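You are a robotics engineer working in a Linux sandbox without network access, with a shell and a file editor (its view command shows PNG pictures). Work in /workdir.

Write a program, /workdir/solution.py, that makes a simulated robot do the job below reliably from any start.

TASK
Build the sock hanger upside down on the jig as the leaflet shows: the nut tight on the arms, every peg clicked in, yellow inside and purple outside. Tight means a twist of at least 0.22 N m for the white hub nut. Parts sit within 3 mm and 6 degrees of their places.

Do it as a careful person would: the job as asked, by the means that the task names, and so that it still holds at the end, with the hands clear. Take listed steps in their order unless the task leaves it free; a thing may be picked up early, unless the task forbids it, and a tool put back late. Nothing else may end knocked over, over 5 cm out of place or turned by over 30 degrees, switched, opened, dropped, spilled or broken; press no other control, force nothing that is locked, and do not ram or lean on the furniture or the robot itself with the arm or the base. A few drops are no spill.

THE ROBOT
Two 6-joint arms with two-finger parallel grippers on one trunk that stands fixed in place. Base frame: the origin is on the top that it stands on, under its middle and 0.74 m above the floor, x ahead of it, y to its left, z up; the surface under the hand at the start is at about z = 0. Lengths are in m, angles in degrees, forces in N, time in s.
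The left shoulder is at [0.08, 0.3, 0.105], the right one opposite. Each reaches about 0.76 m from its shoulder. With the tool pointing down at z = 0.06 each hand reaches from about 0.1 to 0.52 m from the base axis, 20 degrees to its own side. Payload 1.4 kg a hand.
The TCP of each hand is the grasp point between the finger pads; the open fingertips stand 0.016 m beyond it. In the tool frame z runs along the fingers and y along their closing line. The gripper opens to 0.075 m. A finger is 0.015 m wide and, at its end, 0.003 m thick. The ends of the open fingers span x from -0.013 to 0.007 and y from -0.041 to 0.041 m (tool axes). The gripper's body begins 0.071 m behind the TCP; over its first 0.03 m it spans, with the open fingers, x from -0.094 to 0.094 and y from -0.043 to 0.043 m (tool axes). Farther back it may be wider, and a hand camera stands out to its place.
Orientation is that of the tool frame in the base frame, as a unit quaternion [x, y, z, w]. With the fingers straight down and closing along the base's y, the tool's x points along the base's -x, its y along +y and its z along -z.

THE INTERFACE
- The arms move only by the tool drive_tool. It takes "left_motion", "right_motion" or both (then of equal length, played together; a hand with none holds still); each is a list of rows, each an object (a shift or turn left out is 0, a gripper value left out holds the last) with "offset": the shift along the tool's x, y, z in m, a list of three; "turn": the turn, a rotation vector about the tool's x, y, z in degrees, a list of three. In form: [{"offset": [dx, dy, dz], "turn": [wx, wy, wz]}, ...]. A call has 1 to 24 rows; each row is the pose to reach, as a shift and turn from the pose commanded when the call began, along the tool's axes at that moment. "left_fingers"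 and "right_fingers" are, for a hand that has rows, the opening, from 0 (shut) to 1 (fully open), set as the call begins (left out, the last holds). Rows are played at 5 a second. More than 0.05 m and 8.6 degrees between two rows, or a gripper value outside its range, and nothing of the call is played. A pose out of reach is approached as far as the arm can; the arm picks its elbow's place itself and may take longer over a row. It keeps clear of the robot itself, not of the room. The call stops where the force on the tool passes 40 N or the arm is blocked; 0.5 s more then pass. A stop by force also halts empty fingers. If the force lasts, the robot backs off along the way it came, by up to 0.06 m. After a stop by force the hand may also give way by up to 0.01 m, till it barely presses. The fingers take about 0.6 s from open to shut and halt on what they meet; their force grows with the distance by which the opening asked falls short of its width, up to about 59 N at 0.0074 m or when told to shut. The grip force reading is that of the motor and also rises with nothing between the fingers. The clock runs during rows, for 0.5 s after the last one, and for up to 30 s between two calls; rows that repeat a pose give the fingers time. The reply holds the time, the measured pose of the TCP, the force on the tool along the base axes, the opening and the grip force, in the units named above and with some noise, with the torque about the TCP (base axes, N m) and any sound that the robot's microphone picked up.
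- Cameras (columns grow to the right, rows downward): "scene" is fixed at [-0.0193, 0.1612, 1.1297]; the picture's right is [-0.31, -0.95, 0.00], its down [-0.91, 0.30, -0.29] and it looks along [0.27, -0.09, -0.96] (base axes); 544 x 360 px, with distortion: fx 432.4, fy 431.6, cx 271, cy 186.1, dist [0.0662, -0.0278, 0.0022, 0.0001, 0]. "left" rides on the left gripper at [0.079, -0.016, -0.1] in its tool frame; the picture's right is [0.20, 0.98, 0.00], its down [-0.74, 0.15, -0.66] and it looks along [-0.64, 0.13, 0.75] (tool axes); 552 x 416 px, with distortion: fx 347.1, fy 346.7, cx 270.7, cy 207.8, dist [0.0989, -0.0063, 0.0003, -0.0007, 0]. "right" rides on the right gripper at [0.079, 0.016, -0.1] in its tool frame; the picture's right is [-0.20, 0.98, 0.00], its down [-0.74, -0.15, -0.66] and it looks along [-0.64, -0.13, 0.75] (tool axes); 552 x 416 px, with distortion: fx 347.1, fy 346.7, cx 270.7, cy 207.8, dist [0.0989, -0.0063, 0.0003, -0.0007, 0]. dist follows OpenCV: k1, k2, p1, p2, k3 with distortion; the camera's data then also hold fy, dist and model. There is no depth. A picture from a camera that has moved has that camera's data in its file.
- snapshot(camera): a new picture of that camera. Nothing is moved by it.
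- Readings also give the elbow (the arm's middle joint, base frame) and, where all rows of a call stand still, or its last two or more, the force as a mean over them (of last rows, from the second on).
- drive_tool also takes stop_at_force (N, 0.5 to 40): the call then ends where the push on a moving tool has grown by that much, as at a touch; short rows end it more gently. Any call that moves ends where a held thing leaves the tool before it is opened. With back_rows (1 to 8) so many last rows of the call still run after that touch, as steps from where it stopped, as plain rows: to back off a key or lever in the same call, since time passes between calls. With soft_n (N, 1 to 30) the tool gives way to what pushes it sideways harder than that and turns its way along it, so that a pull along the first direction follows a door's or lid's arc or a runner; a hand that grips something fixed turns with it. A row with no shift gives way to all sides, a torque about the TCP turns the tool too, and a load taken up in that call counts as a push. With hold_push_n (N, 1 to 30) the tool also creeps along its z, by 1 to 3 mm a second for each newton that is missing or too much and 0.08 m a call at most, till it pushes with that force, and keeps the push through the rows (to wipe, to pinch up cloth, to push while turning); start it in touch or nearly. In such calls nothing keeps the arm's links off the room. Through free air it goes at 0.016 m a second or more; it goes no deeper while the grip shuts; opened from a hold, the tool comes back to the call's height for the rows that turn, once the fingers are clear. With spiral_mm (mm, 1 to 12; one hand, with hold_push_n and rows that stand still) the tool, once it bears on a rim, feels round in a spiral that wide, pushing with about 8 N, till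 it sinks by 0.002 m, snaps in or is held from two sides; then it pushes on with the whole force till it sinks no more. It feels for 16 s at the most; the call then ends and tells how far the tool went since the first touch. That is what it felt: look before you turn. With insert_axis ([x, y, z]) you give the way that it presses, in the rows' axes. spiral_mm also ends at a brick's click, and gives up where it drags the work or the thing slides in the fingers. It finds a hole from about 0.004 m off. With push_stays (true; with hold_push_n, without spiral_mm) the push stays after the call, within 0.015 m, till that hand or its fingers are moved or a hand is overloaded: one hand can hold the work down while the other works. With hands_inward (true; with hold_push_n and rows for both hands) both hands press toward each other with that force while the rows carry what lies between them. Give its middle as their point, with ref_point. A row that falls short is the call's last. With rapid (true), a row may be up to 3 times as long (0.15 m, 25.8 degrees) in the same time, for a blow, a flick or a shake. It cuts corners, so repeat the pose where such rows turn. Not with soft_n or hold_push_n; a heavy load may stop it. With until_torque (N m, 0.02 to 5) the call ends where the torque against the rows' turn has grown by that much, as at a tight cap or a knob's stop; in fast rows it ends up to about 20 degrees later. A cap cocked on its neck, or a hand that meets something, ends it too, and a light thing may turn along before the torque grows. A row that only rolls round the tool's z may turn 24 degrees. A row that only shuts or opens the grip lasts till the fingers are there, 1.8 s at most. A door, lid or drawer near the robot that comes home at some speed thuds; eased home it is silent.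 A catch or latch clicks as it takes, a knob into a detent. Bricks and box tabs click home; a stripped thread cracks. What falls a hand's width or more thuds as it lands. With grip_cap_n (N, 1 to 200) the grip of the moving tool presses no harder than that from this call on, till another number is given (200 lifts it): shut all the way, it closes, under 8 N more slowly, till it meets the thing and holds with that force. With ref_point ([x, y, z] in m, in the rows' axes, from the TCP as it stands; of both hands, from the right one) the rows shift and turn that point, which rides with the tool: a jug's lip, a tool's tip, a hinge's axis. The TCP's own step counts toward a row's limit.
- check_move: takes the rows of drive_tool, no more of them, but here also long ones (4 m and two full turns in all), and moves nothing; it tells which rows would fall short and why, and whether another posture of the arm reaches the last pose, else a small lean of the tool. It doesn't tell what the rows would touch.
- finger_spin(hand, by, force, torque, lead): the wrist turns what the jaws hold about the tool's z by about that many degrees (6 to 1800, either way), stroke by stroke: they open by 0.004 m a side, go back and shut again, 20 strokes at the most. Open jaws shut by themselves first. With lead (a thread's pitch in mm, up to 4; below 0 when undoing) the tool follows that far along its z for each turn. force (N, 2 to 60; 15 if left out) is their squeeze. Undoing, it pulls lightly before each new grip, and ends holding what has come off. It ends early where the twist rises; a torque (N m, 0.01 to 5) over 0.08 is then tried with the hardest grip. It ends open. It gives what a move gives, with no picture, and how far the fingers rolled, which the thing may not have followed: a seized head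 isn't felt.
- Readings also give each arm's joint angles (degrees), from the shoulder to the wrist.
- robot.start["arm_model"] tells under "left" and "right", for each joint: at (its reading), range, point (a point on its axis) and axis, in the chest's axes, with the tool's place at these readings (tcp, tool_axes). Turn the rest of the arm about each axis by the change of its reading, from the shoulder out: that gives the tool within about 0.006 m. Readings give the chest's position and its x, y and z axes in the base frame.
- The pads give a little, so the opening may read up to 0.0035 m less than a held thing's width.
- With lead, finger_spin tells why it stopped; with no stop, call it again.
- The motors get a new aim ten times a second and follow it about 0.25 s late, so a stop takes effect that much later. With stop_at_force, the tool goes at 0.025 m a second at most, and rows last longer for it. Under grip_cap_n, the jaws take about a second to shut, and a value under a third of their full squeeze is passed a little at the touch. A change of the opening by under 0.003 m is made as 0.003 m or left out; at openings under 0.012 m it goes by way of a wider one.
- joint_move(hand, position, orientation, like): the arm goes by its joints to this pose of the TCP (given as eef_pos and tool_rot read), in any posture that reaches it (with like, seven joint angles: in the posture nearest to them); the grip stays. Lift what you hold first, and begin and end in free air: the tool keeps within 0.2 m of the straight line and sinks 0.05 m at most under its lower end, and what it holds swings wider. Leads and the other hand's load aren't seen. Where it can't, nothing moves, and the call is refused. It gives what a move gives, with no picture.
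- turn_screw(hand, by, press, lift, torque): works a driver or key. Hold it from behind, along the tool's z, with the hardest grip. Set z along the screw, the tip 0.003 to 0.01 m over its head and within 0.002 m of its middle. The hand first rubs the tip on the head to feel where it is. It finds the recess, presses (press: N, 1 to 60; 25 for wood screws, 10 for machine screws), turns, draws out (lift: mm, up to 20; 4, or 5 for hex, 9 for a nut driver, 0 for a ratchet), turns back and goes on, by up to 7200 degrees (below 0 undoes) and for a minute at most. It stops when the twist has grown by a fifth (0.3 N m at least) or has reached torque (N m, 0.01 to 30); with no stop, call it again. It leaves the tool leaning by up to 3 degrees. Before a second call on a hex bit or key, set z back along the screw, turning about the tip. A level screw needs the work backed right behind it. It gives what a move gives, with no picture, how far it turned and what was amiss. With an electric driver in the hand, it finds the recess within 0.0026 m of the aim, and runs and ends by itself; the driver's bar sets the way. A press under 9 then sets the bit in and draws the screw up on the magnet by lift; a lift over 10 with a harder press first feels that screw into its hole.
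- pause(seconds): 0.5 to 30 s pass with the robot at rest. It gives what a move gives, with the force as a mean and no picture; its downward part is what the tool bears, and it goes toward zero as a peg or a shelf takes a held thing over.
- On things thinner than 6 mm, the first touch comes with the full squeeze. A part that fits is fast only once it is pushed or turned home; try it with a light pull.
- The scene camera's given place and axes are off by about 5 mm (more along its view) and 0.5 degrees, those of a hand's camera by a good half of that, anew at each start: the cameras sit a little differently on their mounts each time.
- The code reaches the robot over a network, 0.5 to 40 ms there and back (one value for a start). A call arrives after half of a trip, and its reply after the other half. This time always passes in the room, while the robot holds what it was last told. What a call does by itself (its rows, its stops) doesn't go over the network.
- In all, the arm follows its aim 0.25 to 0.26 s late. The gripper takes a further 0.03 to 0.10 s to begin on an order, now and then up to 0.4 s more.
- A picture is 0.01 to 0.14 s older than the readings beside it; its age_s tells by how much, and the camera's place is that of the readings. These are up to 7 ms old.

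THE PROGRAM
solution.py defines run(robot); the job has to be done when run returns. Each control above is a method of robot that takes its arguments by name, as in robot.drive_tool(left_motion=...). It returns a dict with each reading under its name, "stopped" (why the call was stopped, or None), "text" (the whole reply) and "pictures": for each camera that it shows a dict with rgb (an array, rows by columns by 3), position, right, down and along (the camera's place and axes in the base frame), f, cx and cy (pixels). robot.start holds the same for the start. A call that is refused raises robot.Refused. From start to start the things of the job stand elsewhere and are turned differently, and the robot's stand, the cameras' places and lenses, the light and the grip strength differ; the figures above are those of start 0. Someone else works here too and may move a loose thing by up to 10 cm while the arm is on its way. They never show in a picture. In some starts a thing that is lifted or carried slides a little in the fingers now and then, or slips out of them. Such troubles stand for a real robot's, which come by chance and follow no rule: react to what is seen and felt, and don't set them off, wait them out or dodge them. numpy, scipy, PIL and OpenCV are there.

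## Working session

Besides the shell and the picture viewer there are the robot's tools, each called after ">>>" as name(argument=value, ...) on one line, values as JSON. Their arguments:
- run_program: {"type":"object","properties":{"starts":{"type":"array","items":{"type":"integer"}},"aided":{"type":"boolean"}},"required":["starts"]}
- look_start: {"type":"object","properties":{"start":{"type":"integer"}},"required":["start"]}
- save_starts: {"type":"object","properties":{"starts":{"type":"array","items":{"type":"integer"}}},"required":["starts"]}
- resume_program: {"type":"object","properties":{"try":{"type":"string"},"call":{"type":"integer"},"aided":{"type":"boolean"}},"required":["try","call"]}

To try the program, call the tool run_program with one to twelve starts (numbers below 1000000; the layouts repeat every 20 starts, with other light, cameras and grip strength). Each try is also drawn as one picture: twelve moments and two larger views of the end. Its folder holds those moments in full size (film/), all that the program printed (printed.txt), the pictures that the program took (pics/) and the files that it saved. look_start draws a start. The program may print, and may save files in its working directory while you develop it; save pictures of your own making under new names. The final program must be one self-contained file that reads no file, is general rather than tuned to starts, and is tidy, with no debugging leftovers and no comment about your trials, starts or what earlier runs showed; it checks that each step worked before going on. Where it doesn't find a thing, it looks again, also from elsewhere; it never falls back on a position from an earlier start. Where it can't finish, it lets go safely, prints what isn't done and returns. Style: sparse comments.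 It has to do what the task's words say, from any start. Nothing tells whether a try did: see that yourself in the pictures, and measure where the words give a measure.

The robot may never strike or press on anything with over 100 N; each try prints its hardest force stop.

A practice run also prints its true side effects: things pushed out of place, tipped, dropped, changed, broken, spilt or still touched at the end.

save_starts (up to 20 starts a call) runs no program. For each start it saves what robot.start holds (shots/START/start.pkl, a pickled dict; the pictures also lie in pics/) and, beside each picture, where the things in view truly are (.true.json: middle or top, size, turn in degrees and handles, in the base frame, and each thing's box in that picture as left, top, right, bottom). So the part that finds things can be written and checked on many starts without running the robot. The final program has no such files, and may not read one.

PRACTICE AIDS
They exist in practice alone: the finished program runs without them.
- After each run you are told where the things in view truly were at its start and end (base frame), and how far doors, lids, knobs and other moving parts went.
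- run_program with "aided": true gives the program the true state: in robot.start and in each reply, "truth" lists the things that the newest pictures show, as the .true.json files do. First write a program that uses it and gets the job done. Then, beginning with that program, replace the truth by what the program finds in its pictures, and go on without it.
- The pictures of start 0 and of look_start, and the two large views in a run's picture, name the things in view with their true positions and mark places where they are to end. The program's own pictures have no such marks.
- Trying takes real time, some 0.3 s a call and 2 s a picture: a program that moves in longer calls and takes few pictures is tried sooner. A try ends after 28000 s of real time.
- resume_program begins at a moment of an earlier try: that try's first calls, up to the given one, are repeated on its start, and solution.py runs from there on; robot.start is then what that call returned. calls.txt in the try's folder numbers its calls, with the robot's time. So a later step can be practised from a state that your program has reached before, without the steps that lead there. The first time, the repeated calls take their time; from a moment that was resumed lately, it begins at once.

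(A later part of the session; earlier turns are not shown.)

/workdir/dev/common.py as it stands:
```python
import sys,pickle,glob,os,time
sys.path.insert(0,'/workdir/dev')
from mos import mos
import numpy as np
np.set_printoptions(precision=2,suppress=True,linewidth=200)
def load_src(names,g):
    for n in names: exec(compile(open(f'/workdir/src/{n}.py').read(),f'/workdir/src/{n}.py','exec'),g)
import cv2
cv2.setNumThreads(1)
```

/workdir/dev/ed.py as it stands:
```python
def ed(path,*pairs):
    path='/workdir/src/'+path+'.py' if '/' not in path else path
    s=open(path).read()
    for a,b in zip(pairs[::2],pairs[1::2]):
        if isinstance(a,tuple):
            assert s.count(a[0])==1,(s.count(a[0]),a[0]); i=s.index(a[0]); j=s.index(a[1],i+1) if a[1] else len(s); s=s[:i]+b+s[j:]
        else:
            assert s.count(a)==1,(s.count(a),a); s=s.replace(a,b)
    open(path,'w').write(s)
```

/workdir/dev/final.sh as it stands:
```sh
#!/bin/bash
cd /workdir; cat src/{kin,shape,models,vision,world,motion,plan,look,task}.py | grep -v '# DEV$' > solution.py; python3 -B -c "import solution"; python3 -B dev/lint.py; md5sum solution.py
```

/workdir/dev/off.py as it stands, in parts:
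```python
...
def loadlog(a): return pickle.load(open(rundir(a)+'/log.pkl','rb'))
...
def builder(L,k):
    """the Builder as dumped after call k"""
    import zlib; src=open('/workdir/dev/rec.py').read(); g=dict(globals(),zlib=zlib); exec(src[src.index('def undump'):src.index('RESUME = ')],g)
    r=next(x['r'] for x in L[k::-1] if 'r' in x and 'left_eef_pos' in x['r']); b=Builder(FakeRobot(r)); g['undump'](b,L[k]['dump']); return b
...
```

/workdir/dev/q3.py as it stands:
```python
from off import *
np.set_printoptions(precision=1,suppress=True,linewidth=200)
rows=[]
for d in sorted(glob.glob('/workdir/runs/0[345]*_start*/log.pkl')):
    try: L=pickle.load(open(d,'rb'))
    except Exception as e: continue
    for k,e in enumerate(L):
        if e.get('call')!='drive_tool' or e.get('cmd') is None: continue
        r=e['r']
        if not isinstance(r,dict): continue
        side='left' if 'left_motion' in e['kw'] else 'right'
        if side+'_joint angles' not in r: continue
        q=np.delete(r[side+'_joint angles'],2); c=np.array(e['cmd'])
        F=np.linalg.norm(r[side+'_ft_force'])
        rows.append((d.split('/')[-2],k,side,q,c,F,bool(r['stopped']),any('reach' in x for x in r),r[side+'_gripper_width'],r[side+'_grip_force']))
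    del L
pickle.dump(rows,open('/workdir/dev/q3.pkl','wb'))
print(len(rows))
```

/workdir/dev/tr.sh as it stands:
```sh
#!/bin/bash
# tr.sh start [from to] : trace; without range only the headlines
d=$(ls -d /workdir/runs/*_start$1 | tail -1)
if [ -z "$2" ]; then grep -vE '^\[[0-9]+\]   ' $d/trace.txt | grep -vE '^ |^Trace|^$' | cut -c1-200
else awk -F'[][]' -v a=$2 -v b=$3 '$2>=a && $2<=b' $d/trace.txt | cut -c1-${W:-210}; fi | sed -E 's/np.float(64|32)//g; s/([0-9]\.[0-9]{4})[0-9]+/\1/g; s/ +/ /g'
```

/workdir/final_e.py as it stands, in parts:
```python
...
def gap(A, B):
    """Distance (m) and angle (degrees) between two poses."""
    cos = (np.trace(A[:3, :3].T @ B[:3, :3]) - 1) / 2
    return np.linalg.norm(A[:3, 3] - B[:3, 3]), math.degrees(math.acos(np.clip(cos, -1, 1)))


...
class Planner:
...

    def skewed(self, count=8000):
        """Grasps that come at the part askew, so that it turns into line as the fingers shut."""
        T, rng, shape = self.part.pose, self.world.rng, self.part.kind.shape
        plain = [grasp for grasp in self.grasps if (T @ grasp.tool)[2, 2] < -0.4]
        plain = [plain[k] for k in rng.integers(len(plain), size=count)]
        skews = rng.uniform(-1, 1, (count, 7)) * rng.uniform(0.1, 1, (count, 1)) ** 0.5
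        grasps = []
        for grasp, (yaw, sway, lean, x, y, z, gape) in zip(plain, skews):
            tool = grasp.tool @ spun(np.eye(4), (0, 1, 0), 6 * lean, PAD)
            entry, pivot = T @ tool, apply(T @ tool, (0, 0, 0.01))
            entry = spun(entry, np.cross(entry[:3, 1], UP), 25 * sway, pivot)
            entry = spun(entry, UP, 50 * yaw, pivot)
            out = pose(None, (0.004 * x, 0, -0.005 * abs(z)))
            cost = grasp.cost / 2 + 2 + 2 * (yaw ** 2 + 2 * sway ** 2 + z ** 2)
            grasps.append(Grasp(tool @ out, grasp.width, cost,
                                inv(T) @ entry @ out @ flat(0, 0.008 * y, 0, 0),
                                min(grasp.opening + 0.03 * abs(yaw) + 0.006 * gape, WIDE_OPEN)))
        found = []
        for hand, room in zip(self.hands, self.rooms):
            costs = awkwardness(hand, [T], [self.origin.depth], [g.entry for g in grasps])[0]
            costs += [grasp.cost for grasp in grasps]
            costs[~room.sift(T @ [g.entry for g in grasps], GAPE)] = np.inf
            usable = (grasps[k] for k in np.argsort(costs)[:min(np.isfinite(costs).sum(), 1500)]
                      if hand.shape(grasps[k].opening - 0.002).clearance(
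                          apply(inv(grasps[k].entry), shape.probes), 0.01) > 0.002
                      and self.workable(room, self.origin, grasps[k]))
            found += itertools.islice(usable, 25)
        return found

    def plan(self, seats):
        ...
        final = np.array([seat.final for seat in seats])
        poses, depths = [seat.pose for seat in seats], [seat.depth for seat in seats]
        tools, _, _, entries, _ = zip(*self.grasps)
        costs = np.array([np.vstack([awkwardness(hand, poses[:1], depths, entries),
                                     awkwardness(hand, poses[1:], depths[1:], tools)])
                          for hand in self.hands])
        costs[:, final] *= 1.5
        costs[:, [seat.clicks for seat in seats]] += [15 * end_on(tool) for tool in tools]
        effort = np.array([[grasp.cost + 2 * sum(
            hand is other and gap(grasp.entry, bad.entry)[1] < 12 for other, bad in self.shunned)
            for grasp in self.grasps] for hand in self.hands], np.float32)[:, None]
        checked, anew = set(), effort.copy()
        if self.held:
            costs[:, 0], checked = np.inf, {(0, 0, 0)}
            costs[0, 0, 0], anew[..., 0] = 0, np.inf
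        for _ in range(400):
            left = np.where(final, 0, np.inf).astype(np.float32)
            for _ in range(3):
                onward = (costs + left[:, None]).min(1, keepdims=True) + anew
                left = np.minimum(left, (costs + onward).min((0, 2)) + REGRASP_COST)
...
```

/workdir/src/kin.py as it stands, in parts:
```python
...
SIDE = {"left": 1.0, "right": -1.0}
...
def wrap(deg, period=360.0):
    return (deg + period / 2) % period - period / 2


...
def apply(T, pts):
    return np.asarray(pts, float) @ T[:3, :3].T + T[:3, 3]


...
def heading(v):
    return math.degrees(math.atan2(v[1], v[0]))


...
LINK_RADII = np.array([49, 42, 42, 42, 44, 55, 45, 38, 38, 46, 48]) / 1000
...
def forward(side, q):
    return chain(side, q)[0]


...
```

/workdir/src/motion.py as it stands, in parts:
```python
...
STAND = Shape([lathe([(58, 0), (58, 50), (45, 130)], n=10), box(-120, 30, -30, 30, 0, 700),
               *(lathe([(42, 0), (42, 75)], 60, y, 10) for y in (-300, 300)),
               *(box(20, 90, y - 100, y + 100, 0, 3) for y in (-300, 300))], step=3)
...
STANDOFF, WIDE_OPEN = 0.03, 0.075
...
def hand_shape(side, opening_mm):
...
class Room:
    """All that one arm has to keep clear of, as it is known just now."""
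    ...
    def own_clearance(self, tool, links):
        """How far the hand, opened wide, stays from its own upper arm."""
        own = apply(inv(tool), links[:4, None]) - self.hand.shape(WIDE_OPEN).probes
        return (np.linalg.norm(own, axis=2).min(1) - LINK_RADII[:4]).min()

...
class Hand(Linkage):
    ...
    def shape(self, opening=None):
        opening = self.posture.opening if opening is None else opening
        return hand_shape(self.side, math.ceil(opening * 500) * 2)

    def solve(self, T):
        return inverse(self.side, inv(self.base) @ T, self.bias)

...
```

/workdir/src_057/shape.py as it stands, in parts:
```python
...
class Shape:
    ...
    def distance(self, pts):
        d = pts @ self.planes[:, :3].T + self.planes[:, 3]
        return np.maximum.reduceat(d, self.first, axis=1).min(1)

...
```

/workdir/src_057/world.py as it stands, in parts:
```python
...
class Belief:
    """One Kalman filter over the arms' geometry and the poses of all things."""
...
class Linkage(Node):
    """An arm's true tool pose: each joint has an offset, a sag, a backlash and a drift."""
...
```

```bash
cd /workdir/dev; W=200 bash tr.sh 407 836 861 | cut -c1-200 | head -30; cat > q7.py <<'E'
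from off import *
np.set_printoptions(precision=3,suppress=True,linewidth=200)
L=loadlog('060:407')
b=builder(L,836); w=b.world; hand=b.hands[1]
for k in range(837,845):
    e=L[k]; r=e['r']
    if e['call']=='drive_tool' and 'right_motion' in e['kw']:
        for name,q in (('cmd',e['cmd']),('q',np.delete(r['right_joint angles'],2))):
            tool,links=hand.links(np.array(q)); sh=hand.shape(WIDE_OPEN)
            print(k,name,np.round(q),'stand',STAND.distance(apply(tool,sh.probes)).min(),'links',(STAND.distance(links[2:])-LINK_RADII[2:]).min(),'own',Room(hand).own_clearance(tool,links),hand.solve(tool)[1])
        print([ (x,r[x]) for x in r if 'reach' in x])
E
python q7.py
```

```text
[836] found yellow peg [ 0.11 -0.05 0.01]
[836] look pur 51 s29 r4 x6|pur 55 s36 r4 x4 +1pegs
[836] PICK yellow peg [ 0.11 -0.05 0.01] right cost 12.93 w 0.0155 at [ 0. 9.27 32.84] lean 43 47 to [ 0.23 -0.24 0.02] tilt 90 0 False cpu 239
[837] r 1503 tcp [140.58 -50.62 95.21] lag [-0.59 0.2 0.24] F [2.9, 3.8, 1.1] M [-0.02, 0.07, 0.05] w 0.0037 0.1 
[839] look +1pegs
[840] r 1505 tcp [140.52 -50.81 95.35] lag [-0.59 0.3 0.04] F [1.04, 1.47, 0.69] M [-0.06, 0.05, -0.04] w 0.0297 0 
[841] r 1508 tcp [121.11 -62.03 48.7 ] lag [-13.86 -24.33 -9.08] F [1.2, 2.2, 1.3] M [0.01, -0.02, 0.02] w 0.0297 0.1 right hand out of reach, approached as far as the arm can {'right hand out of
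[843] relax 0.2871
[843] SETBACK right hand out of reach, approached as far as the arm can ['install', 'pick', 'approach', 'travel', 'play']
[843] PICK yellow peg [ 0.11 -0.05 0.01] right cost 14.92 w 0.0155 at [ 0. 9.27 32.84] lean 43 47 to [ 0.23 -0.24 0.02] tilt 90 0 False cpu 244
[844] r 1515 tcp [121.13 -62.16 48.66] lag [-0.36 0.24 0.07] F [0.22, 0.05, -0.38] M [0.0, -0.03, 0.0] w 0.0034 0.1 
[845] r 1518 tcp [108.91 -69.66 96.01] lag [-0.24 2.18 2.16] F [-0.5, 0.0, -0.6] M [-0.04, -0.03, -0.07] w 0.0034 0.1 
[847] look jig 94 s31 r4 x6|arm 76 s36 r3 x1|arm 76 s66 r3 x2|nut 87 s40 r3 x1 +3pegs
[848] r 1520 tcp [107.91 -67.78 97.08] lag [-0.04 0.28 0.86] F [0.22, -0.88, -0.58] M [-0.03, 0.03, 0.03] w 0.0294 0 
[849] r 1524 tcp [119.31 -62.59 48.65] lag [-12.07 -23.47 -8.72] F [0.9, 2.1, 0.4] M [0.02, 0.02, 0.03] w 0.0294 0 right hand out of reach, approached as far as the arm can {'right hand out of re
[851] relax 0.1296
[851] SETBACK right hand out of reach, approached as far as the arm can ['install', 'pick', 'approach', 'travel', 'play']
[852] r 1531 tcp [ 224.08 -486.04 201.18] lag [-0.1 -1.29 -0.65] F [0.2, -0.7, -0.1] M [-0.02, -0.03, 0.0] w 0.0294 0.1 
837 cmd [ 69.   6. 104.  71.  70. -62.] stand 0.02652757733073806 links 0.07472839785074525 own 0.1333377160453279 16.791260569941088
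837 q [ 69.   6. 104.  71.  70. -62.] stand 0.02726097373016731 links 0.07547173568908755 own 0.13284761933399425 16.70000000000016
[]
840 cmd [ 69.   6. 104.  71.  70. -62.] stand 0.02652757733073806 links 0.07472839785074525 own 0.1333377160453279 16.791260569941088
840 q [ 70.   6. 104.  71.  70. -62.] stand 0.02668322421594492 links 0.07510703918609546 own 0.13325878299839844 16.600000000000165
[]
841 cmd [ 76. -43. 158.  19.  83.  -7.] stand 0.021666771884999575 links 0.04298367296692253 own 0.01300267372249371 16.75024883079729
841 q [ 73. -34. 153.  15.  81.  -9.] stand 0.027592814051546025 links 0.05149525480490237 own 0.029601893170408927 21.69999999999979
[('right hand out of reach, approached as far as the arm can', "row 11 (row 11: the arm would meet the robot's body; short by 0.006 m and 0.0 degrees)")]
844 cmd [ 73. -34. 153.  15.  81.  -9.] stand 0.02739261767696391 links 0.051369236732208126 own 0.029480495849538782 21.68488217372456
844 q [ 73. -34. 153.  15.  81.  -9.] stand 0.027749192455042093 links 0.051851262386641325 own 0.02927004608334828 21.69999999999979
[]
```

```bash
cd /workdir/dev; sed -i "s#runs/0\[345\]\*#runs/0[3456]*#" q3.py; python q3.py; cat > q8.py <<'E'
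from off import *
np.set_printoptions(precision=0,suppress=True,linewidth=200)
R=pickle.load(open('q3.pkl','rb')); b=Belief(); H={s:Linkage(b,s) for s in SIDE}; out=[]
for r in R:
    side=r[2]; q=r[3] if r[7] else r[4]
    T=forward(side,q)
    if np.hypot(T[0,3],T[1,3])>.3 and np.hypot(T[0,3]-.06,abs(T[1,3])-.3)>.25: continue
    pts=apply(T,hand_shape(side,76).probes); d=STAND.distance(pts); k=d.argmin()
    if d[k]<.04 or r[7]: out.append((d[k]*1000,r[0],r[1],side,r[7],pts[k]*1000,hand_shape(side,76).probes[k]*1000,q))
seen=set()
for o in sorted(out,key=lambda o:o[0]):
    key=(o[1],o[4],round(o[0]/4))
    if key in seen or abs(o[5][1])>180 and not o[4]: continue
    seen.add(key); print('%.0f'%o[0],*o[1:])
E
python q8.py | head -40
```

```text
14051
-16 060_start419 366 left False [ 32. -22.  62.] [-95. -66. -62.] [ 84.  23. 103.  68. 102. -33.]
-12 060_start419 369 left False [35. 25. 68.] [-95. -66. -62.] [ 82.  13. 115.  64. 100. -36.]
-11 057_start412 1129 left False [46. -0. 22.] [ 6. 41. 16.] [77. 25. 99. 62. 76. 78.]
-10 057_start412 1130 left False [48. -0. 42.] [ 6. 41. 16.] [76. 24. 96. 67. 76. 78.]
-9 060_start404 148 left False [ 21.   6. 184.] [  99.    3. -123.] [ 68. -13. 151. -15.  81.  98.]
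-8 057_start404 329 left False [43. 17. 58.] [-95. -66. -62.] [ 80.  15. 116.  73.  94.  -8.]
-6 060_start404 151 left False [ 24.  -6. 178.] [  99.    3. -123.] [ 68.  -9. 149. -17.  81.  98.]
-5 057_start404 335 left False [42. 32. 31.] [-95. -66. -62.] [ 80.  16. 123.  66.  94.  -8.]
-3 057_start413 1039 left False [ 26.  27. 250.] [ -37.  -32. -205.] [ 87.   3. 111.  82. 144.  28.]
-3 057_start400 1150 left False [44. 33. 48.] [-99. -47. -84.] [ 96.  -9. 169. -33. 137. -47.]
-1 057_start400 1153 left False [ 38.  29. 103.] [-95. -66. -62.] [ 99. -33. 158.   1. 138. -44.]
-1 060_start411 155 left False [ 45.   0. 122.] [ 99.   3. -90.] [ 62.  -9. 154. -15.  78.  89.]
-0 060_start407 621 left False [ 45.   4. 122.] [-95. -66. -62.] [ 77. -12. 136.  40.  86. -14.]
1 048_start208 202 right False [ 31.  30. 256.] [ -76.    8. -205.] [ 88.   8. 112.  27. 108. -71.]
3 060_start411 159 left False [ 47.  -2. 132.] [ 99.   3. -86.] [ 61. -12. 152. -11.  77.  89.]
3 057_start400 1149 left False [47. 36. 59.] [-99. -47. -98.] [ 92.  -7. 170. -41. 135. -52.]
3 060_start404 169 left False [ 33. -30. 151.] [-95. -66. -62.] [ 78.  -5. 126.  13.  75. -73.]
4 060_start407 335 left False [ 50.  11. 100.] [-95. -66. -62.] [ 73.   1. 126.  43.  83. -44.]
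4 057_start407 456 left False [ 50.  11. 100.] [-95. -66. -62.] [ 73.   1. 126.  43.  83. -44.]
6 057_start407 917 left False [16. 56. 87.] [-12.  66. -62.] [114. -19. 149.  45. 106. -88.]
6 060_start404 160 left False [ 36. -35. 182.] [ -99.  -47. -103.] [ 80.   0. 123.  10.  76. -71.]
8 057_start400 224 left False [ 44.  29. 130.] [-99.  46. -59.] [ 81. -16. 134.  57.  80. -75.]
8 057_start412 152 right False [ 38. -23. 170.] [  99.   -3. -123.] [ 62. -12. 151. -11.  75.  91.]
8 060_start407 339 left False [ 53.  11. 114.] [-95. -66. -62.] [ 72.   0. 124.  47.  83. -45.]
9 060_start401 848 left False [-18.  64.  33.] [-88.  66. -62.] [121.  -3. 146.  51. 119. -55.]
9 048_start208 200 right False [ 39.  35. 223.] [ -72.   17. -205.] [ 86.  13. 113.  21. 108. -72.]
10 048_start208 194 right False [ 40.  39. 239.] [ -74.   12. -205.] [ 86.  12. 111.  24. 107. -72.]
10 057_start407 454 left False [ 53.  14. 119.] [-95. -66. -62.] [ 72.  -1. 124.  48.  83. -45.]
11 057_start404 922 left False [26. 62. 14.] [  6. -41.  16.] [ 64.  -2. 141.  50.  64.  62.]
11 060_start404 1112 left False [19. 59. 95.] [-32.  66. -62.] [105. -26. 151.  43. 101. -98.]
11 060_start401 995 right False [ 60. -12.  82.] [ -99.   47. -103.] [ 81.  21. 111.  73. 109. -36.]
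13 060_start419 176 left False [ 49.  39. 102.] [-95. -66. -62.] [ 77.   0. 122.  59.  97. -41.]
14 060_start407 330 left False [ 54.  16. 130.] [-95. -66. -62.] [ 72.  -2. 122.  51.  83. -46.]
14 048_start204 250 right False [ 41. -44. 176.] [  86.   35. -123.] [ 78.  11. 100.  56. 103.  23.]
14 060_start419 171 left False [52. 44. 74.] [-95. -66. -62.] [ 76.   2. 126.  53.  97. -42.]
14 057_start400 1145 left False [38. 58. 39.] [-95. -66. -62.] [105. -27. 171. -11. 146. -37.]
14 057_start412 161 right False [ 44.   2. 166.] [  99.   -3. -123.] [ 63.  -5. 146. -14.  76.  92.]
14 060_start401 998 right False [ 64. -18.  71.] [ -99.   47. -103.] [ 80.  21. 114.  70. 110. -37.]
15 050_start225 165 left False [ 30.  55. 104.] [-6. 41. 16.] [114. -34. 138.  60. 102. -96.]
16 060_start407 804 left False [ 50. -41. 108.] [-95. -66. -62.] [ 87.  26.  87.  68. 111. -67.]Exception ignored on flushing sys.stdout:
BrokenPipeError: [Errno 32] Broken pipe
```

```bash
cd /workdir/dev; grep -nE 'twist' ../runs/060_start419/trace.txt | cut -c1-100; cat > q9.py <<'E'
from off import *
np.set_printoptions(precision=3,suppress=True,linewidth=200)
for a in sys.argv[1:]:
    L=loadlog(a); hist={}
    for k,e in enumerate(L):
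        r=e.get('r',{})
        if not isinstance(r,dict): continue
        T=r.get('truth') or []
        hub=[t for t in T if t['name']=='hanger hub']
        if hub: H=np.array(hub[0]['centre'])
        for t in T:
            if 'peg' in t['name'] and abs(t['centre'][2]-.106)<.0016:
                d=np.array(t['centre'])-H; rad=np.hypot(*d[:2])
                if min(abs(rad-.08),abs(rad-.126))>.004: continue
                az=heading(d); key=(t['name'][:3],round(az/30)*30)
                tw=round(float(wrap(t['yaw']-az,180)))
                h=hist.setdefault(key,[])
                if not h or abs(h[-1][1]-tw)>=2: h.append((k,tw))
    print(a)
    for key,h in hist.items():
        if max(abs(x[1]) for x in h)>=3: print('  ',key,h[:14])
E
python q9.py 060:419 060:404 060:401 060:411 060:413
```

```text
1400:[1419] twist purple peg 0.5576 -4.073
1421:[1443] twist purple peg 0.9132 -7.124
1441:[1466] twist purple peg 0.599 -1.52
060:419
   ('pur', 90) [(1083, -1), (1185, 1), (1186, -1), (1215, -3), (1429, 0), (1452, -2), (1453, 0)]
   ('pur', -150) [(1114, 1), (1262, 3), (1266, 1), (1288, -4), (1291, -2), (1312, 0)]
060:404
   ('pur', -90) [(980, 2), (1399, -3), (1403, -1), (1425, -3)]
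060:401
060:411
060:413
```

```bash
cd /workdir/dev; cat > e32.py <<'E'
from ed import ed
ed('plan',
'''        effort = np.array([[grasp.cost + 2 * sum(
            hand is other and gap(grasp.entry, bad.entry)[1] < 12 for other, bad in self.shunned)
            for grasp in self.grasps] for hand in self.hands], np.float32)[:, None]
''','''        effort = np.array([[grasp.cost + 2 * self.failures(hand, grasp) ** 2
                            for grasp in self.grasps] for hand in self.hands], np.float32)[:, None]
''',
'''    def skewed(self, count=8000):''','''    def failures(self, hand, grasp):
        return sum(hand is other and gap(grasp.entry, failed.entry)[1] < 12
                   for other, failed in self.shunned)

    def skewed(self, count=8000):''')
E
python e32.py; python p5.py 0 5 6; cd ..; bash dev/final.sh; cp solution.py final_f.py; rm -rf src_061; cp -r src src_061; diff final_e.py final_f.py | head -230
```

```text
0 r20 r30 r20 l20 r10 l40 rtr30 l30 r10 r10 r_rtl20 l30 3
5 r19 l19 r20 rtr20 l9 rtl9 r9 l19 r20 r20 l19 rtl9 5
6 l20 l20 rtl30 l10 l10 l10 l30 l30 l40 l10 l10 r40 1
undefined []
unused ['run']
unused attrs set()
_add_solid {'edges'}
2848 lines
4c944ef6352717f7af4e9fcc3581559b  solution.py
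137c137
< LINK_RADII = np.array([49, 42, 42, 42, 44, 55, 45, 38, 38, 46, 42]) / 1000
---
> LINK_RADII = np.array([49, 42, 42, 42, 44, 55, 45, 38, 38, 46, 48]) / 1000
179c179,180
<     return q, np.minimum(room, 500 * (1 - stretch))
---
>     folding = 68 + 0.4 * q[..., 2] - q[..., 3]  # a stretched arm can't fold its wrist all the way
>     return q, np.minimum(room, np.minimum(folding, 500 * (1 - stretch)))
411c412
< PEG = Kind("peg", Shape(PEG_SOLIDS), 0.25, 0.5, rests=[(90, 0), (94, 90)], odd_rests=[(0, 0)],
---
> PEG = Kind("peg", Shape(PEG_SOLIDS), 0.25, 0.5, rests=[(91, 0), (94, 90)], odd_rests=[(0, 0)],
845c846
<                    wrist - 0.062 * axes[4]]
---
>                    wrist + 0.066 * SIDE[self.side] * axes[4]]
1482,1483d1482
<         least = min((apart.min(1) - LINK_RADII).min() - 0.02, (near - LINK_RADII).min() - 0.02,
<                     self.own_clearance(tool, links) - 0.008)
1484a1484,1485
>         least = min((apart.min(1) - LINK_RADII).min() - 0.02, (near - LINK_RADII).min() - 0.02,
>                     self.own_clearance(tool, links) - 0.008, (moving[:, 2] - radii).min())
1677,1685c1678,1691
<         room, widths = Room(self), np.linspace(self.posture.opening, opening, 3)[1:]
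<         for rise in (0.0, 0.03, 0.06, 0.1):
<             for T in (self.pose @ flat(0, 0, -rise, 0), shifted(self.pose, rise * UP)):
<                 if all(room.pose_clearance(T, width) > 0.005 for width in widths):
<                     if rise:
<                         self.travel(T)
<                     return self.set_fingers(opening, 1)
<         self.park()
<         return self.set_fingers(opening, 1)
---
>         room, before = Room(self), self.posture.opening
>         retreats = (T for rise in (0.0, 0.03, 0.06, 0.1)
>                     for T in (self.pose @ flat(0, 0, -rise, 0), shifted(self.pose, rise * UP))
>                     if self.solve(T)[1] > (6 if rise else 1) and all(
>                         room.pose_clearance(T, width) > 0.005
>                         for width in ((before + opening) / 2, opening)))
>         if (T := next(retreats, None)) is None:
>             self.park()
>         elif differ(T, self.pose, 0.01, 1):
>             self.travel(T)
>         if self.set_fingers(opening, 1) > opening + 0.004 and opening < before:
>             self.set_fingers(before)
>             self.back_off()
>             raise Setback("something is between the fingers")
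1733c1739,1740
<             if np.linalg.norm((T - self.pose)[:3, 3] * (1, 1, 0.15)) < tolerance:
---
>             miss = np.linalg.norm((T - self.pose)[:3, 3] * (1, 1, 0.15))
>             if miss < tolerance:
1734a1742,1743
>             if miss > 0.005:
>                 raise Setback("something is in the hand's way")
1762c1771
< REGRASP_COST, CLICK_FORCE, BATCH = 3.0, 25, 100
---
> REGRASP_COST, CLICK_FORCE, STEEPEST_CLICK, BATCH = 3.0, 25, 50, 100
1832c1841
<     for tilt, roll, width in ((90, 0, 15.5), (94, 90, 11.8), (90, 180, 15.5), (94, 270, 11.8)):
---
>     for tilt, roll, width in ((91, 0, 15.5), (94, 90, 11.8), (91, 180, 15.5), (94, 270, 11.8)):
1898a1908,1911
>     def failures(self, hand, grasp):
>         return sum(hand is other and gap(grasp.entry, failed.entry)[1] < 12
>                    for other, failed in self.shunned)
> 
1938,1941c1951,1954
<         costs[:, [seat.clicks for seat in seats]] += [15 * end_on(tool) for tool in tools]
<         effort = np.array([[grasp.cost + 2 * sum(
<             hand is other and gap(grasp.entry, bad.entry)[1] < 12 for other, bad in self.shunned)
<             for grasp in self.grasps] for hand in self.hands], np.float32)[:, None]
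---
>         costs[:, [seat.clicks for seat in seats]] += [
>             15 * end_on(tool) + max(angle(tool[:3, 2], -UP) - STEEPEST_CLICK, 0) for tool in tools]
>         effort = np.array([[grasp.cost + 2 * self.failures(hand, grasp) ** 2
>                             for grasp in self.grasps] for hand in self.hands], np.float32)[:, None]
2277a2291
>         self.spring_back, self.hub_share = 0.4, 1.0
2284,2286c2298,2302
<             if not part.known or differ(part.pose, planned, 0.008, 6):
<                 raise Stale(f"the {part} lies otherwise than thought")
<             return part.pose @ grasp.entry @ pose(None, (0, 0, -back))
---
>             if part.known and not differ(part.pose, planned, 0.008, 6):
>                 T = part.pose @ grasp.entry @ pose(None, (0, 0, -back))
>                 if Room(hand, [part]).pose_clearance(T, grasp.opening) > -0.002:
>                     return T
>             raise Stale(f"the {part} lies otherwise than thought")
2500c2516
<             if planner.held and last and last.seat.final and not move.seat.final:
---
>             if last and not move.seat.final and (last.seat.final or not planner.held):
2708,2709c2724,2728
<         """Swing the pegs' arms into line with the hub, aiming past it by what they spring back."""
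<         lead = 0.4
---
>         """Swing the pegs' arms into line with the hub, learning how far to aim past that.
> 
>         An arm springs back a little, and the hub may turn through its play before the arm gives.
>         """
>         hub = self.world.hub
2711c2730
<             skew = self.skew(peg.parent)
---
>             skew, before = self.skew(peg.parent), self.skew(hub)
2713,2714c2732,2733
<                 way = -np.sign(skew)  # the hub turns to the end of its play before the arm gives
<                 play = max(HUB_PLAY, way * self.skew(self.world.hub))
---
>                 way = -np.sign(skew)
>                 play = max(HUB_PLAY - way * before, 0)
2716,2717c2735,2738
<                     self.steer(peg, way * play, way * lead)
<                     lead = np.clip(lead - 0.6 * way * self.gauge(peg.parent), 0, 1.5)
---
>                     self.steer(peg, before + way * play * self.hub_share, way * self.spring_back)
>                     beyond, turned = way * self.gauge(peg.parent), way * (self.skew(hub) - before)
>                     self.spring_back = np.clip(self.spring_back - 0.5 * beyond, -0.5, 1.5)
>                     self.hub_share += (np.clip(1.2 * turned, 0, play) - self.hub_share * play) / 3.5
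2729a2751,2765
>     def inspect(self):
>         """Gauge all arms, and tell whether every peg is still in its hole."""
>         world = self.world
>         for peg in world.pegs:
>             peg.seen_in = None
>         for arm in world.arms:
>             self.gauge(arm)
>         for peg in world.pegs:
>             if not (peg.seen_in or self.sight(peg)):
>                 views = (self.lookout.look_at(peg.centre, 0.02, peg) for _ in range(3))
>                 covers = [view and world.cover(view, peg) for view in views]
>                 if sum(cover is not None and cover < 0.25 for cover in covers) > 1:
>                     world.lose(peg)
>         return all(peg.seat for peg in world.pegs)
> 
2730a2767
>         """Bring arms and pegs into line; False if a peg turns out to be missing."""
2733,2734c2770,2771
<             for peg in outer:
<                 self.gauge(peg.parent)
---
>             if not self.inspect():
>                 return False
2738c2775
<                 return
---
>                 return True
2741,2742c2778
<         for peg in outer:
<             self.gauge(peg.parent)
---
>         return self.inspect()
2773,2777c2809,2815
<         for colour, x in PEG_HOLES.items():
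<             self.fill([peg for peg in world.pegs if peg.colour == colour], [
<                 [Seat(arm, flat(x / 1000, 0, ARM_HEIGHT / 1000, yaw), STEM / 1000, True)
<                  for yaw in (0, 180)] for arm in world.arms])
<         self.align()
---
>         for _ in range(3):
>             for colour, x in PEG_HOLES.items():
>                 self.fill([peg for peg in world.pegs if peg.colour == colour], [
>                     [Seat(arm, flat(x / 1000, 0, ARM_HEIGHT / 1000, yaw), STEM / 1000, True)
>                      for yaw in (0, 180)] for arm in world.arms])
>             if self.align():
>                 break
```

```bash
cd /workdir; md5sum solution.py
```

```text
4c944ef6352717f7af4e9fcc3581559b  solution.py
```

>>> run_program(starts=[302,303,308,311,314,333])

```text
start 302: the program ran to its end; ended at 1805 s after 1117 calls; force stops 0; side effects: none; picture: runs/061_start302/film.png
truly, at the start (base frame, m): hanger hub middle [0.495, -0.245, 0.056], turned -90.0 degrees; hanger arm middle [0.245, 0.248, 0.008], turned 80.0 degrees; hanger arm middle [0.215, 0.014, 0.008], turned -140.0 degrees; hanger arm middle [0.438, 0.224, 0.008], turned 135.0 degrees; hanger arm middle [0.353, 0.213, 0.008], turned 80.0 degrees; hanger arm middle [0.443, 0.415, 0.008], turned 16.0 degrees; hanger arm middle [0.573, 0.316, 0.008], turned -111.0 degrees; white hub nut middle [0.459, -0.44, 0.011], turned 70.0 degrees; yellow hanger peg middle [0.277, -0.24, 0.037], turned -90.0 degrees; yellow hanger peg middle [0.325, -0.29, 0.037], turned -90.0 degrees; yellow hanger peg middle [0.277, -0.34, 0.037], turned -90.0 degrees; yellow hanger peg middle [0.325, -0.39, 0.037], turned -90.0 degrees; yellow hanger peg middle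 [0.373, -0.29, 0.037], turned -90.0 degrees; yellow hanger peg middle [0.373, -0.34, 0.037], turned -90.0 degrees; purple hanger peg middle [0.277, -0.29, 0.037], turned -90.0 degrees; purple hanger peg middle [0.277, -0.39, 0.037], turned -90.0 degrees
truly, at the end (base frame, m): hanger hub middle [0.39, 0.0, 0.062], turned -90.0 degrees; hanger arm middle [0.456, 0.037, 0.078], turned 30.0 degrees; hanger arm middle [0.389, -0.077, 0.078], turned -90.0 degrees; hanger arm middle [0.323, 0.038, 0.078], turned 150.0 degrees; hanger arm middle [0.455, -0.039, 0.078], turned -30.0 degrees; hanger arm middle [0.323, -0.038, 0.078], turned -150.0 degrees; white hub nut middle [0.39, 0.0, 0.096], turned 130.0 degrees; yellow hanger peg middle [0.321, -0.039, 0.107], turned -150.0 degrees; yellow hanger peg middle [0.458, -0.041, 0.106], turned -29.0 degrees; yellow hanger peg middle [0.389, -0.08, 0.106], turned -89.0 degrees; yellow hanger peg middle [0.458, 0.039, 0.106], turned 31.0 degrees; yellow hanger peg middle [0.389, 0.08, 0.106], turned -89.0 degrees; yellow hanger peg middle [0.32, 0.04, 0.107], turned -31.0 degrees; purple hanger peg middle [0.389, 0.126, 0.106], turned -90.0 degrees; purple hanger peg middle [0.28, -0.062, 0.107], turned 30.0 degrees; purple hanger peg middle [0.39, -0.126, 0.106], turned -89.0 degrees
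The sock hanger is built, true to 0.8 mm.

start 303: the program ran to its end; ended at 1938 s after 1220 calls; force stops 0; side effects: none; picture: runs/061_start303/film.png
truly, at the start (base frame, m): hanger hub middle [0.495, -0.095, 0.056], turned -90.0 degrees; hanger arm middle [0.602, 0.422, 0.008], turned 100.0 degrees; hanger arm middle [0.372, 0.479, 0.008], turned 73.0 degrees; hanger arm middle [0.28, 0.554, 0.008], turned -77.0 degrees; hanger arm middle [0.516, 0.435, 0.008], turned -131.0 degrees; hanger arm middle [0.211, 0.313, 0.008], turned 118.0 degrees; hanger arm middle [0.47, 0.337, 0.008], turned -163.0 degrees; white hub nut middle [0.142, -0.176, 0.011], turned -77.0 degrees; yellow hanger peg middle [0.277, -0.09, 0.037], turned -90.0 degrees; yellow hanger peg middle [0.325, -0.14, 0.037], turned -90.0 degrees; yellow hanger peg middle [0.277, -0.19, 0.037], turned -90.0 degrees; yellow hanger peg middle [0.325, -0.24, 0.037], turned -90.0 degrees; yellow hanger peg middle [0.373, -0.14, 0.037], turned -90.0 degrees; yellow hanger peg middle [0.373, -0.19, 0.037], turned -90.0 degrees; purple hanger peg middle [0.277, -0.14, 0.037], turned -90.0 degrees; purple hanger peg middle [0.277, -0.24, 0.037], turned -90.0 degrees
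truly, at the end (base frame, m): hanger hub middle [0.39, 0.15, 0.062], turned -90.0 degrees; hanger arm middle [0.457, 0.111, 0.078], turned -30.0 degrees; hanger arm middle [0.456, 0.188, 0.078], turned 30.0 degrees; hanger arm middle [0.39, 0.226, 0.078], turned 90.0 degrees; hanger arm middle [0.324, 0.189, 0.078], turned 150.0 degrees; hanger arm middle [0.39, 0.073, 0.078], turned -90.0 degrees; hanger arm middle [0.323, 0.111, 0.078], turned -150.0 degrees; white hub nut middle [0.39, 0.15, 0.096], turned -39.0 degrees; yellow hanger peg middle [0.39, 0.229, 0.106], turned -90.0 degrees; yellow hanger peg middle [0.321, 0.19, 0.106], turned -31.0 degrees; yellow hanger peg middle [0.459, 0.19, 0.106], turned 29.0 degrees; yellow hanger peg middle [0.39, 0.069, 0.106], turned -91.0 degrees; yellow hanger peg middle [0.46, 0.11, 0.106], turned -30.0 degrees; yellow hanger peg middle [0.32, 0.109, 0.106], turned -149.0 degrees; purple hanger peg middle [0.499, 0.213, 0.106], turned 31.0 degrees; purple hanger peg middle [0.28, 0.086, 0.106], turned -150.0 degrees
The sock hanger is built, true to 0.8 mm.

start 308: the program ran to its end; ended at 2143 s after 1359 calls; force stops 0; side effects: none; picture: runs/061_start308/film.png
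truly, at the start (base frame, m): hanger hub middle [0.26, -0.342, 0.041], turned -5.0 degrees; hanger arm middle [0.484, 0.574, 0.008], turned -49.0 degrees; hanger arm middle [0.437, 0.328, 0.008], turned -26.0 degrees; hanger arm middle [0.406, 0.432, 0.008], turned -48.0 degrees; hanger arm middle [0.178, 0.455, 0.008], turned -125.0 degrees; hanger arm middle [0.292, 0.435, 0.008], turned 79.0 degrees; hanger arm middle [0.219, 0.314, 0.008], turned -7.0 degrees; white hub nut middle [0.169, -0.121, 0.011], turned 28.0 degrees; yellow hanger peg middle [0.277, -0.09, 0.037], turned -90.0 degrees; yellow hanger peg middle [0.325, -0.14, 0.037], turned -90.0 degrees; yellow hanger peg middle [0.277, -0.19, 0.037], turned -90.0 degrees; yellow hanger peg middle [0.325, -0.24, 0.037], turned -90.0 degrees; yellow hanger peg middle [0.373, -0.14, 0.037], turned -90.0 degrees; yellow hanger peg middle [0.373, -0.19, 0.037], turned -90.0 degrees; purple hanger peg middle [0.277, -0.14, 0.037], turned -90.0 degrees; purple hanger peg middle [0.277, -0.24, 0.037], turned -90.0 degrees
truly, at the end (base frame, m): hanger hub middle [0.39, 0.15, 0.062], turned -90.0 degrees; hanger arm middle [0.391, 0.226, 0.078], turned 89.0 degrees; hanger arm middle [0.456, 0.188, 0.078], turned 30.0 degrees; hanger arm middle [0.457, 0.111, 0.078], turned -30.0 degrees; hanger arm middle [0.323, 0.188, 0.078], turned 151.0 degrees; hanger arm middle [0.323, 0.112, 0.078], turned -150.0 degrees; hanger arm middle [0.39, 0.073, 0.078], turned -90.0 degrees; white hub nut middle [0.39, 0.15, 0.096], turned 60.0 degrees; yellow hanger peg middle [0.391, 0.229, 0.106], turned -91.0 degrees; yellow hanger peg middle [0.32, 0.19, 0.106], turned -30.0 degrees; yellow hanger peg middle [0.459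, 0.19, 0.106], turned 29.0 degrees; yellow hanger peg middle [0.39, 0.07, 0.106], turned -89.0 degrees; yellow hanger peg middle [0.46, 0.11, 0.106], turned -31.0 degrees; yellow hanger peg middle [0.321, 0.11, 0.106], turned -149.0 degrees; purple hanger peg middle [0.499, 0.213, 0.106], turned 28.0 degrees; purple hanger peg middle [0.281, 0.087, 0.106], turned -150.0 degrees
The sock hanger is built, true to 1.5 mm.

start 311: the program ran to its end; ended at 2030 s after 1272 calls; force stops 0; side effects: none; picture: runs/061_start311/film.png
truly, at the start (base frame, m): hanger hub middle [0.056, -0.141, 0.041], turned -1.0 degrees; hanger arm middle [0.256, 0.187, 0.008], turned -116.0 degrees; hanger arm middle [0.361, 0.185, 0.008], turned 87.0 degrees; hanger arm middle [0.353, 0.367, 0.008], turned -81.0 degrees; hanger arm middle [0.48, 0.199, 0.008], turned -75.0 degrees; hanger arm middle [0.147, 0.094, 0.008], turned 142.0 degrees; hanger arm middle [0.626, 0.227, 0.008], turned 53.0 degrees; white hub nut middle [0.491, -0.416, 0.011], turned 95.0 degrees; yellow hanger peg middle [0.277, -0.29, 0.037], turned -90.0 degrees; yellow hanger peg middle [0.325, -0.34, 0.037], turned -90.0 degrees; yellow hanger peg middle [0.277, -0.39, 0.037], turned -90.0 degrees; yellow hanger peg middle [0.325, -0.44, 0.037], turned -90.0 degrees; yellow hanger peg middle [0.373, -0.34, 0.037], turned -90.0 degrees; yellow hanger peg middle [0.373, -0.39, 0.037], turned -90.0 degrees; purple hanger peg middle [0.277, -0.34, 0.037], turned -90.0 degrees; purple hanger peg middle [0.277, -0.44, 0.037], turned -90.0 degrees
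truly, at the end (base frame, m): hanger hub middle [0.39, -0.049, 0.062], turned -90.0 degrees; hanger arm middle [0.323, -0.087, 0.078], turned -151.0 degrees; hanger arm middle [0.324, -0.011, 0.078], turned 150.0 degrees; hanger arm middle [0.39, 0.027, 0.078], turned 91.0 degrees; hanger arm middle [0.39, -0.126, 0.078], turned -90.0 degrees; hanger arm middle [0.456, -0.088, 0.078], turned -30.0 degrees; hanger arm middle [0.456, -0.011, 0.078], turned 31.0 degrees; white hub nut middle [0.39, -0.049, 0.096], turned 159.0 degrees; yellow hanger peg middle [0.39, 0.03, 0.106], turned -89.0 degrees; yellow hanger peg middle [0.39, -0.129, 0.106], turned -90.0 degrees; yellow hanger peg middle [0.321, -0.089, 0.106], turned 30.0 degrees; yellow hanger peg middle [0.459, -0.01, 0.106], turned 31.0 degrees; yellow hanger peg middle [0.459, -0.09, 0.106], turned -30.0 degrees; yellow hanger peg middle [0.321, -0.009, 0.106], turned -30.0 degrees; purple hanger peg middle [0.281, 0.014, 0.107], turned -32.0 degrees; purple hanger peg middle [0.499, 0.014, 0.106], turned 28.0 degrees
The sock hanger is built, true to 1.6 mm.

start 314: the program ran to its end; ended at 2294 s after 1459 calls; force stops 1, the hardest at 40 N; side effects: none; picture: runs/061_start314/film.png
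truly, at the start (base frame, m): hanger hub middle [0.571, -0.184, 0.029], turned -80.0 degrees; hanger arm middle [0.13, 0.046, 0.008], turned 84.0 degrees; hanger arm middle [0.312, 0.427, 0.008], turned -22.0 degrees; hanger arm middle [0.244, 0.271, 0.008], turned -135.0 degrees; hanger arm middle [0.339, 0.296, 0.008], turned 102.0 degrees; hanger arm middle [0.546, 0.375, 0.008], turned 136.0 degrees; hanger arm middle [0.445, 0.333, 0.008], turned 86.0 degrees; white hub nut middle [0.166, -0.366, 0.011], turned -131.0 degrees; yellow hanger peg middle [0.277, -0.19, 0.037], turned -90.0 degrees; yellow hanger peg middle [0.325, -0.24, 0.037], turned -90.0 degrees; yellow hanger peg middle [0.277, -0.29, 0.037], turned -90.0 degrees; yellow hanger peg middle [0.325, -0.34, 0.037], turned -90.0 degrees; yellow hanger peg middle [0.373, -0.24, 0.037], turned -90.0 degrees; yellow hanger peg middle [0.373, -0.29, 0.037], turned -90.0 degrees; purple hanger peg middle [0.277, -0.24, 0.037], turned -90.0 degrees; purple hanger peg middle [0.277, -0.34, 0.037], turned -90.0 degrees
truly, at the end (base frame, m): hanger hub middle [0.39, 0.05, 0.062], turned -90.0 degrees; hanger arm middle [0.457, 0.088, 0.078], turned 30.0 degrees; hanger arm middle [0.39, -0.027, 0.078], turned -90.0 degrees; hanger arm middle [0.391, 0.127, 0.078], turned 90.0 degrees; hanger arm middle [0.324, 0.012, 0.078], turned -150.0 degrees; hanger arm middle [0.324, 0.088, 0.078], turned 150.0 degrees; hanger arm middle [0.457, 0.012, 0.078], turned -30.0 degrees; white hub nut middle [0.39, 0.05, 0.096], turned -15.0 degrees; yellow hanger peg middle [0.46, 0.089, 0.106], turned 29.0 degrees; yellow hanger peg middle [0.39, -0.03, 0.106], turned -90.0 degrees; yellow hanger peg middle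 [0.321, 0.09, 0.106], turned -29.0 degrees; yellow hanger peg middle [0.391, 0.13, 0.106], turned -88.0 degrees; yellow hanger peg middle [0.321, 0.01, 0.106], turned -150.0 degrees; yellow hanger peg middle [0.46, 0.01, 0.106], turned -29.0 degrees; purple hanger peg middle [0.391, 0.176, 0.107], turned -93.0 degrees; purple hanger peg middle [0.281, 0.113, 0.106], turned -30.0 degrees
The sock hanger is built, true to 1.1 mm.

start 333: the program ran to its end; ended at 1897 s after 1212 calls; force stops 0; side effects: none; picture: runs/061_start333/film.png
truly, at the start (base frame, m): hanger hub middle [0.454, -0.235, 0.029], turned -27.0 degrees; hanger arm middle [0.348, 0.449, 0.008], turned -86.0 degrees; hanger arm middle [0.43, 0.293, 0.008], turned 8.0 degrees; hanger arm middle [0.476, 0.516, 0.008], turned 101.0 degrees; hanger arm middle [0.556, 0.384, 0.008], turned 60.0 degrees; white hub nut middle [0.679, -0.189, 0.011], turned 166.0 degrees; yellow hanger peg middle [0.277, -0.14, 0.037], turned -90.0 degrees; yellow hanger peg middle [0.325, -0.19, 0.037], turned -90.0 degrees; yellow hanger peg middle [0.277, -0.24, 0.037], turned -90.0 degrees; yellow hanger peg middle [0.325, -0.29, 0.037], turned -90.0 degrees; yellow hanger peg middle [0.373, -0.19, 0.037], turned -90.0 degrees; yellow hanger peg middle [0.373, -0.24, 0.037], turned -90.0 degrees; purple hanger peg middle [0.277, -0.19, 0.037], turned -90.0 degrees; purple hanger peg middle [0.277, -0.29, 0.037], turned -90.0 degrees; purple hanger peg middle [0.325, -0.14, 0.037], turned -90.0 degrees; purple hanger peg middle [0.325, -0.24, 0.037], turned -90.0 degrees
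truly, at the end (base frame, m): hanger hub middle [0.39, 0.1, 0.062], turned 90.0 degrees; hanger arm middle [0.39, 0.177, 0.078], turned 90.0 degrees; hanger arm middle [0.323, 0.062, 0.078], turned -149.0 degrees; hanger arm middle [0.324, 0.139, 0.078], turned 150.0 degrees; hanger arm middle [0.39, 0.024, 0.078], turned -90.0 degrees; hanger arm middle [0.456, 0.138, 0.078], turned 30.0 degrees; hanger arm middle [0.457, 0.061, 0.078], turned -30.0 degrees; white hub nut middle [0.39, 0.1, 0.096], turned -175.0 degrees; yellow hanger peg middle [0.459, 0.14, 0.106], turned 29.0 degrees; yellow hanger peg middle [0.46, 0.06, 0.106], turned -31.0 degrees; yellow hanger peg middle [0.39, 0.02, 0.106], turned -90.0 degrees; yellow hanger peg middle [0.321, 0.06, 0.106], turned -149.0 degrees; yellow hanger peg middle [0.321, 0.14, 0.106], turned -29.0 degrees; purple hanger peg middle [0.5, 0.037, 0.107], turned -30.0 degrees; purple hanger peg middle [0.39, -0.026, 0.106], turned -90.0 degrees; purple hanger peg middle [0.391, 0.226, 0.106], turned -91.0 degrees
The sock hanger is built, true to 1.7 mm.
```

```bash
cd /workdir; ls dev | tr '\n' ' ' | cut -c1-900; python3 -c "
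import cv2; im=cv2.imread('runs/061_start302/film.png'); print(im.shape)"; ls runs/061_start302 runs/061_start302/film
```

```text
c1.py c10.py c11.py c12.py c13.py c2.py c3.py c4.py c5.py c6.py c7.py c8.py c9.py c_.py cams.pkl common.py d1.py d2.py e1.py e10.py e11.py e20.py e21.py e22.py e23.py e24.py e25.py e26.py e27.py e28.py e30.py e31.py e32.py e9.py e_.py ed.py final.sh fingers.pkl fs.py g1.py g2.py g3.py g4.py g5.py g6.py g7.py geo.py h1.py h2.py h3.py hb.py hb2.py hd.py hl.sh hubdrill.sh hubposes.pkl hv.py id1.py id2.py id3.py id4.py id5.py id6.py id7.py ih.py k1.py k2.py k3.py k4.py k5.py kin_old.py lint.py m0.py m1.py mem.py mk.sh mos.py n1.py off.py p1.py p2.py p3.py p4.py p5.py par.json par.sh pk.py plan_sidepush.py pv.py q1.py q2.py q3.pkl q3.py q4.py q5.py q6.py q7.py q8.py q9.py r1.py r10.py r11.py r12.py r13.py r14.py r15.py r16.py r17.py r18.py r19.py r2.py r20.py r21.py r22.py r23.py r24.py r25.py r26.py r27.py r3.py r30.py r31.py r32.py r4.py r5.py r6.py r7.py r8.py r9.py rec.py res.py rp.py s1.
(1000, 1280, 3)
runs/061_start302:
calls.txt
film
film.png
pics
printed.txt
solution.py

runs/061_start302/film:
00_0s.png
01_48s.png
02_82s.png
03_177s.png
04_285s.png
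05_399s.png
06_625s.png
07_827s.png
08_1022s.png
09_1261s.png
10_1474s.png
11_1805s.png
```

```bash
cd /workdir && md5sum solution.py final_f.py && ls runs | tail -15 && ls runs/061_start302
```

```text
4c944ef6352717f7af4e9fcc3581559b  solution.py
4c944ef6352717f7af4e9fcc3581559b  final_f.py
057_start412
057_start413
057_start418
060_start401
060_start404
060_start407
060_start411
060_start413
060_start419
061_start302
061_start303
061_start308
061_start311
061_start314
061_start333
calls.txt
film
film.png
pics
printed.txt
solution.py
```

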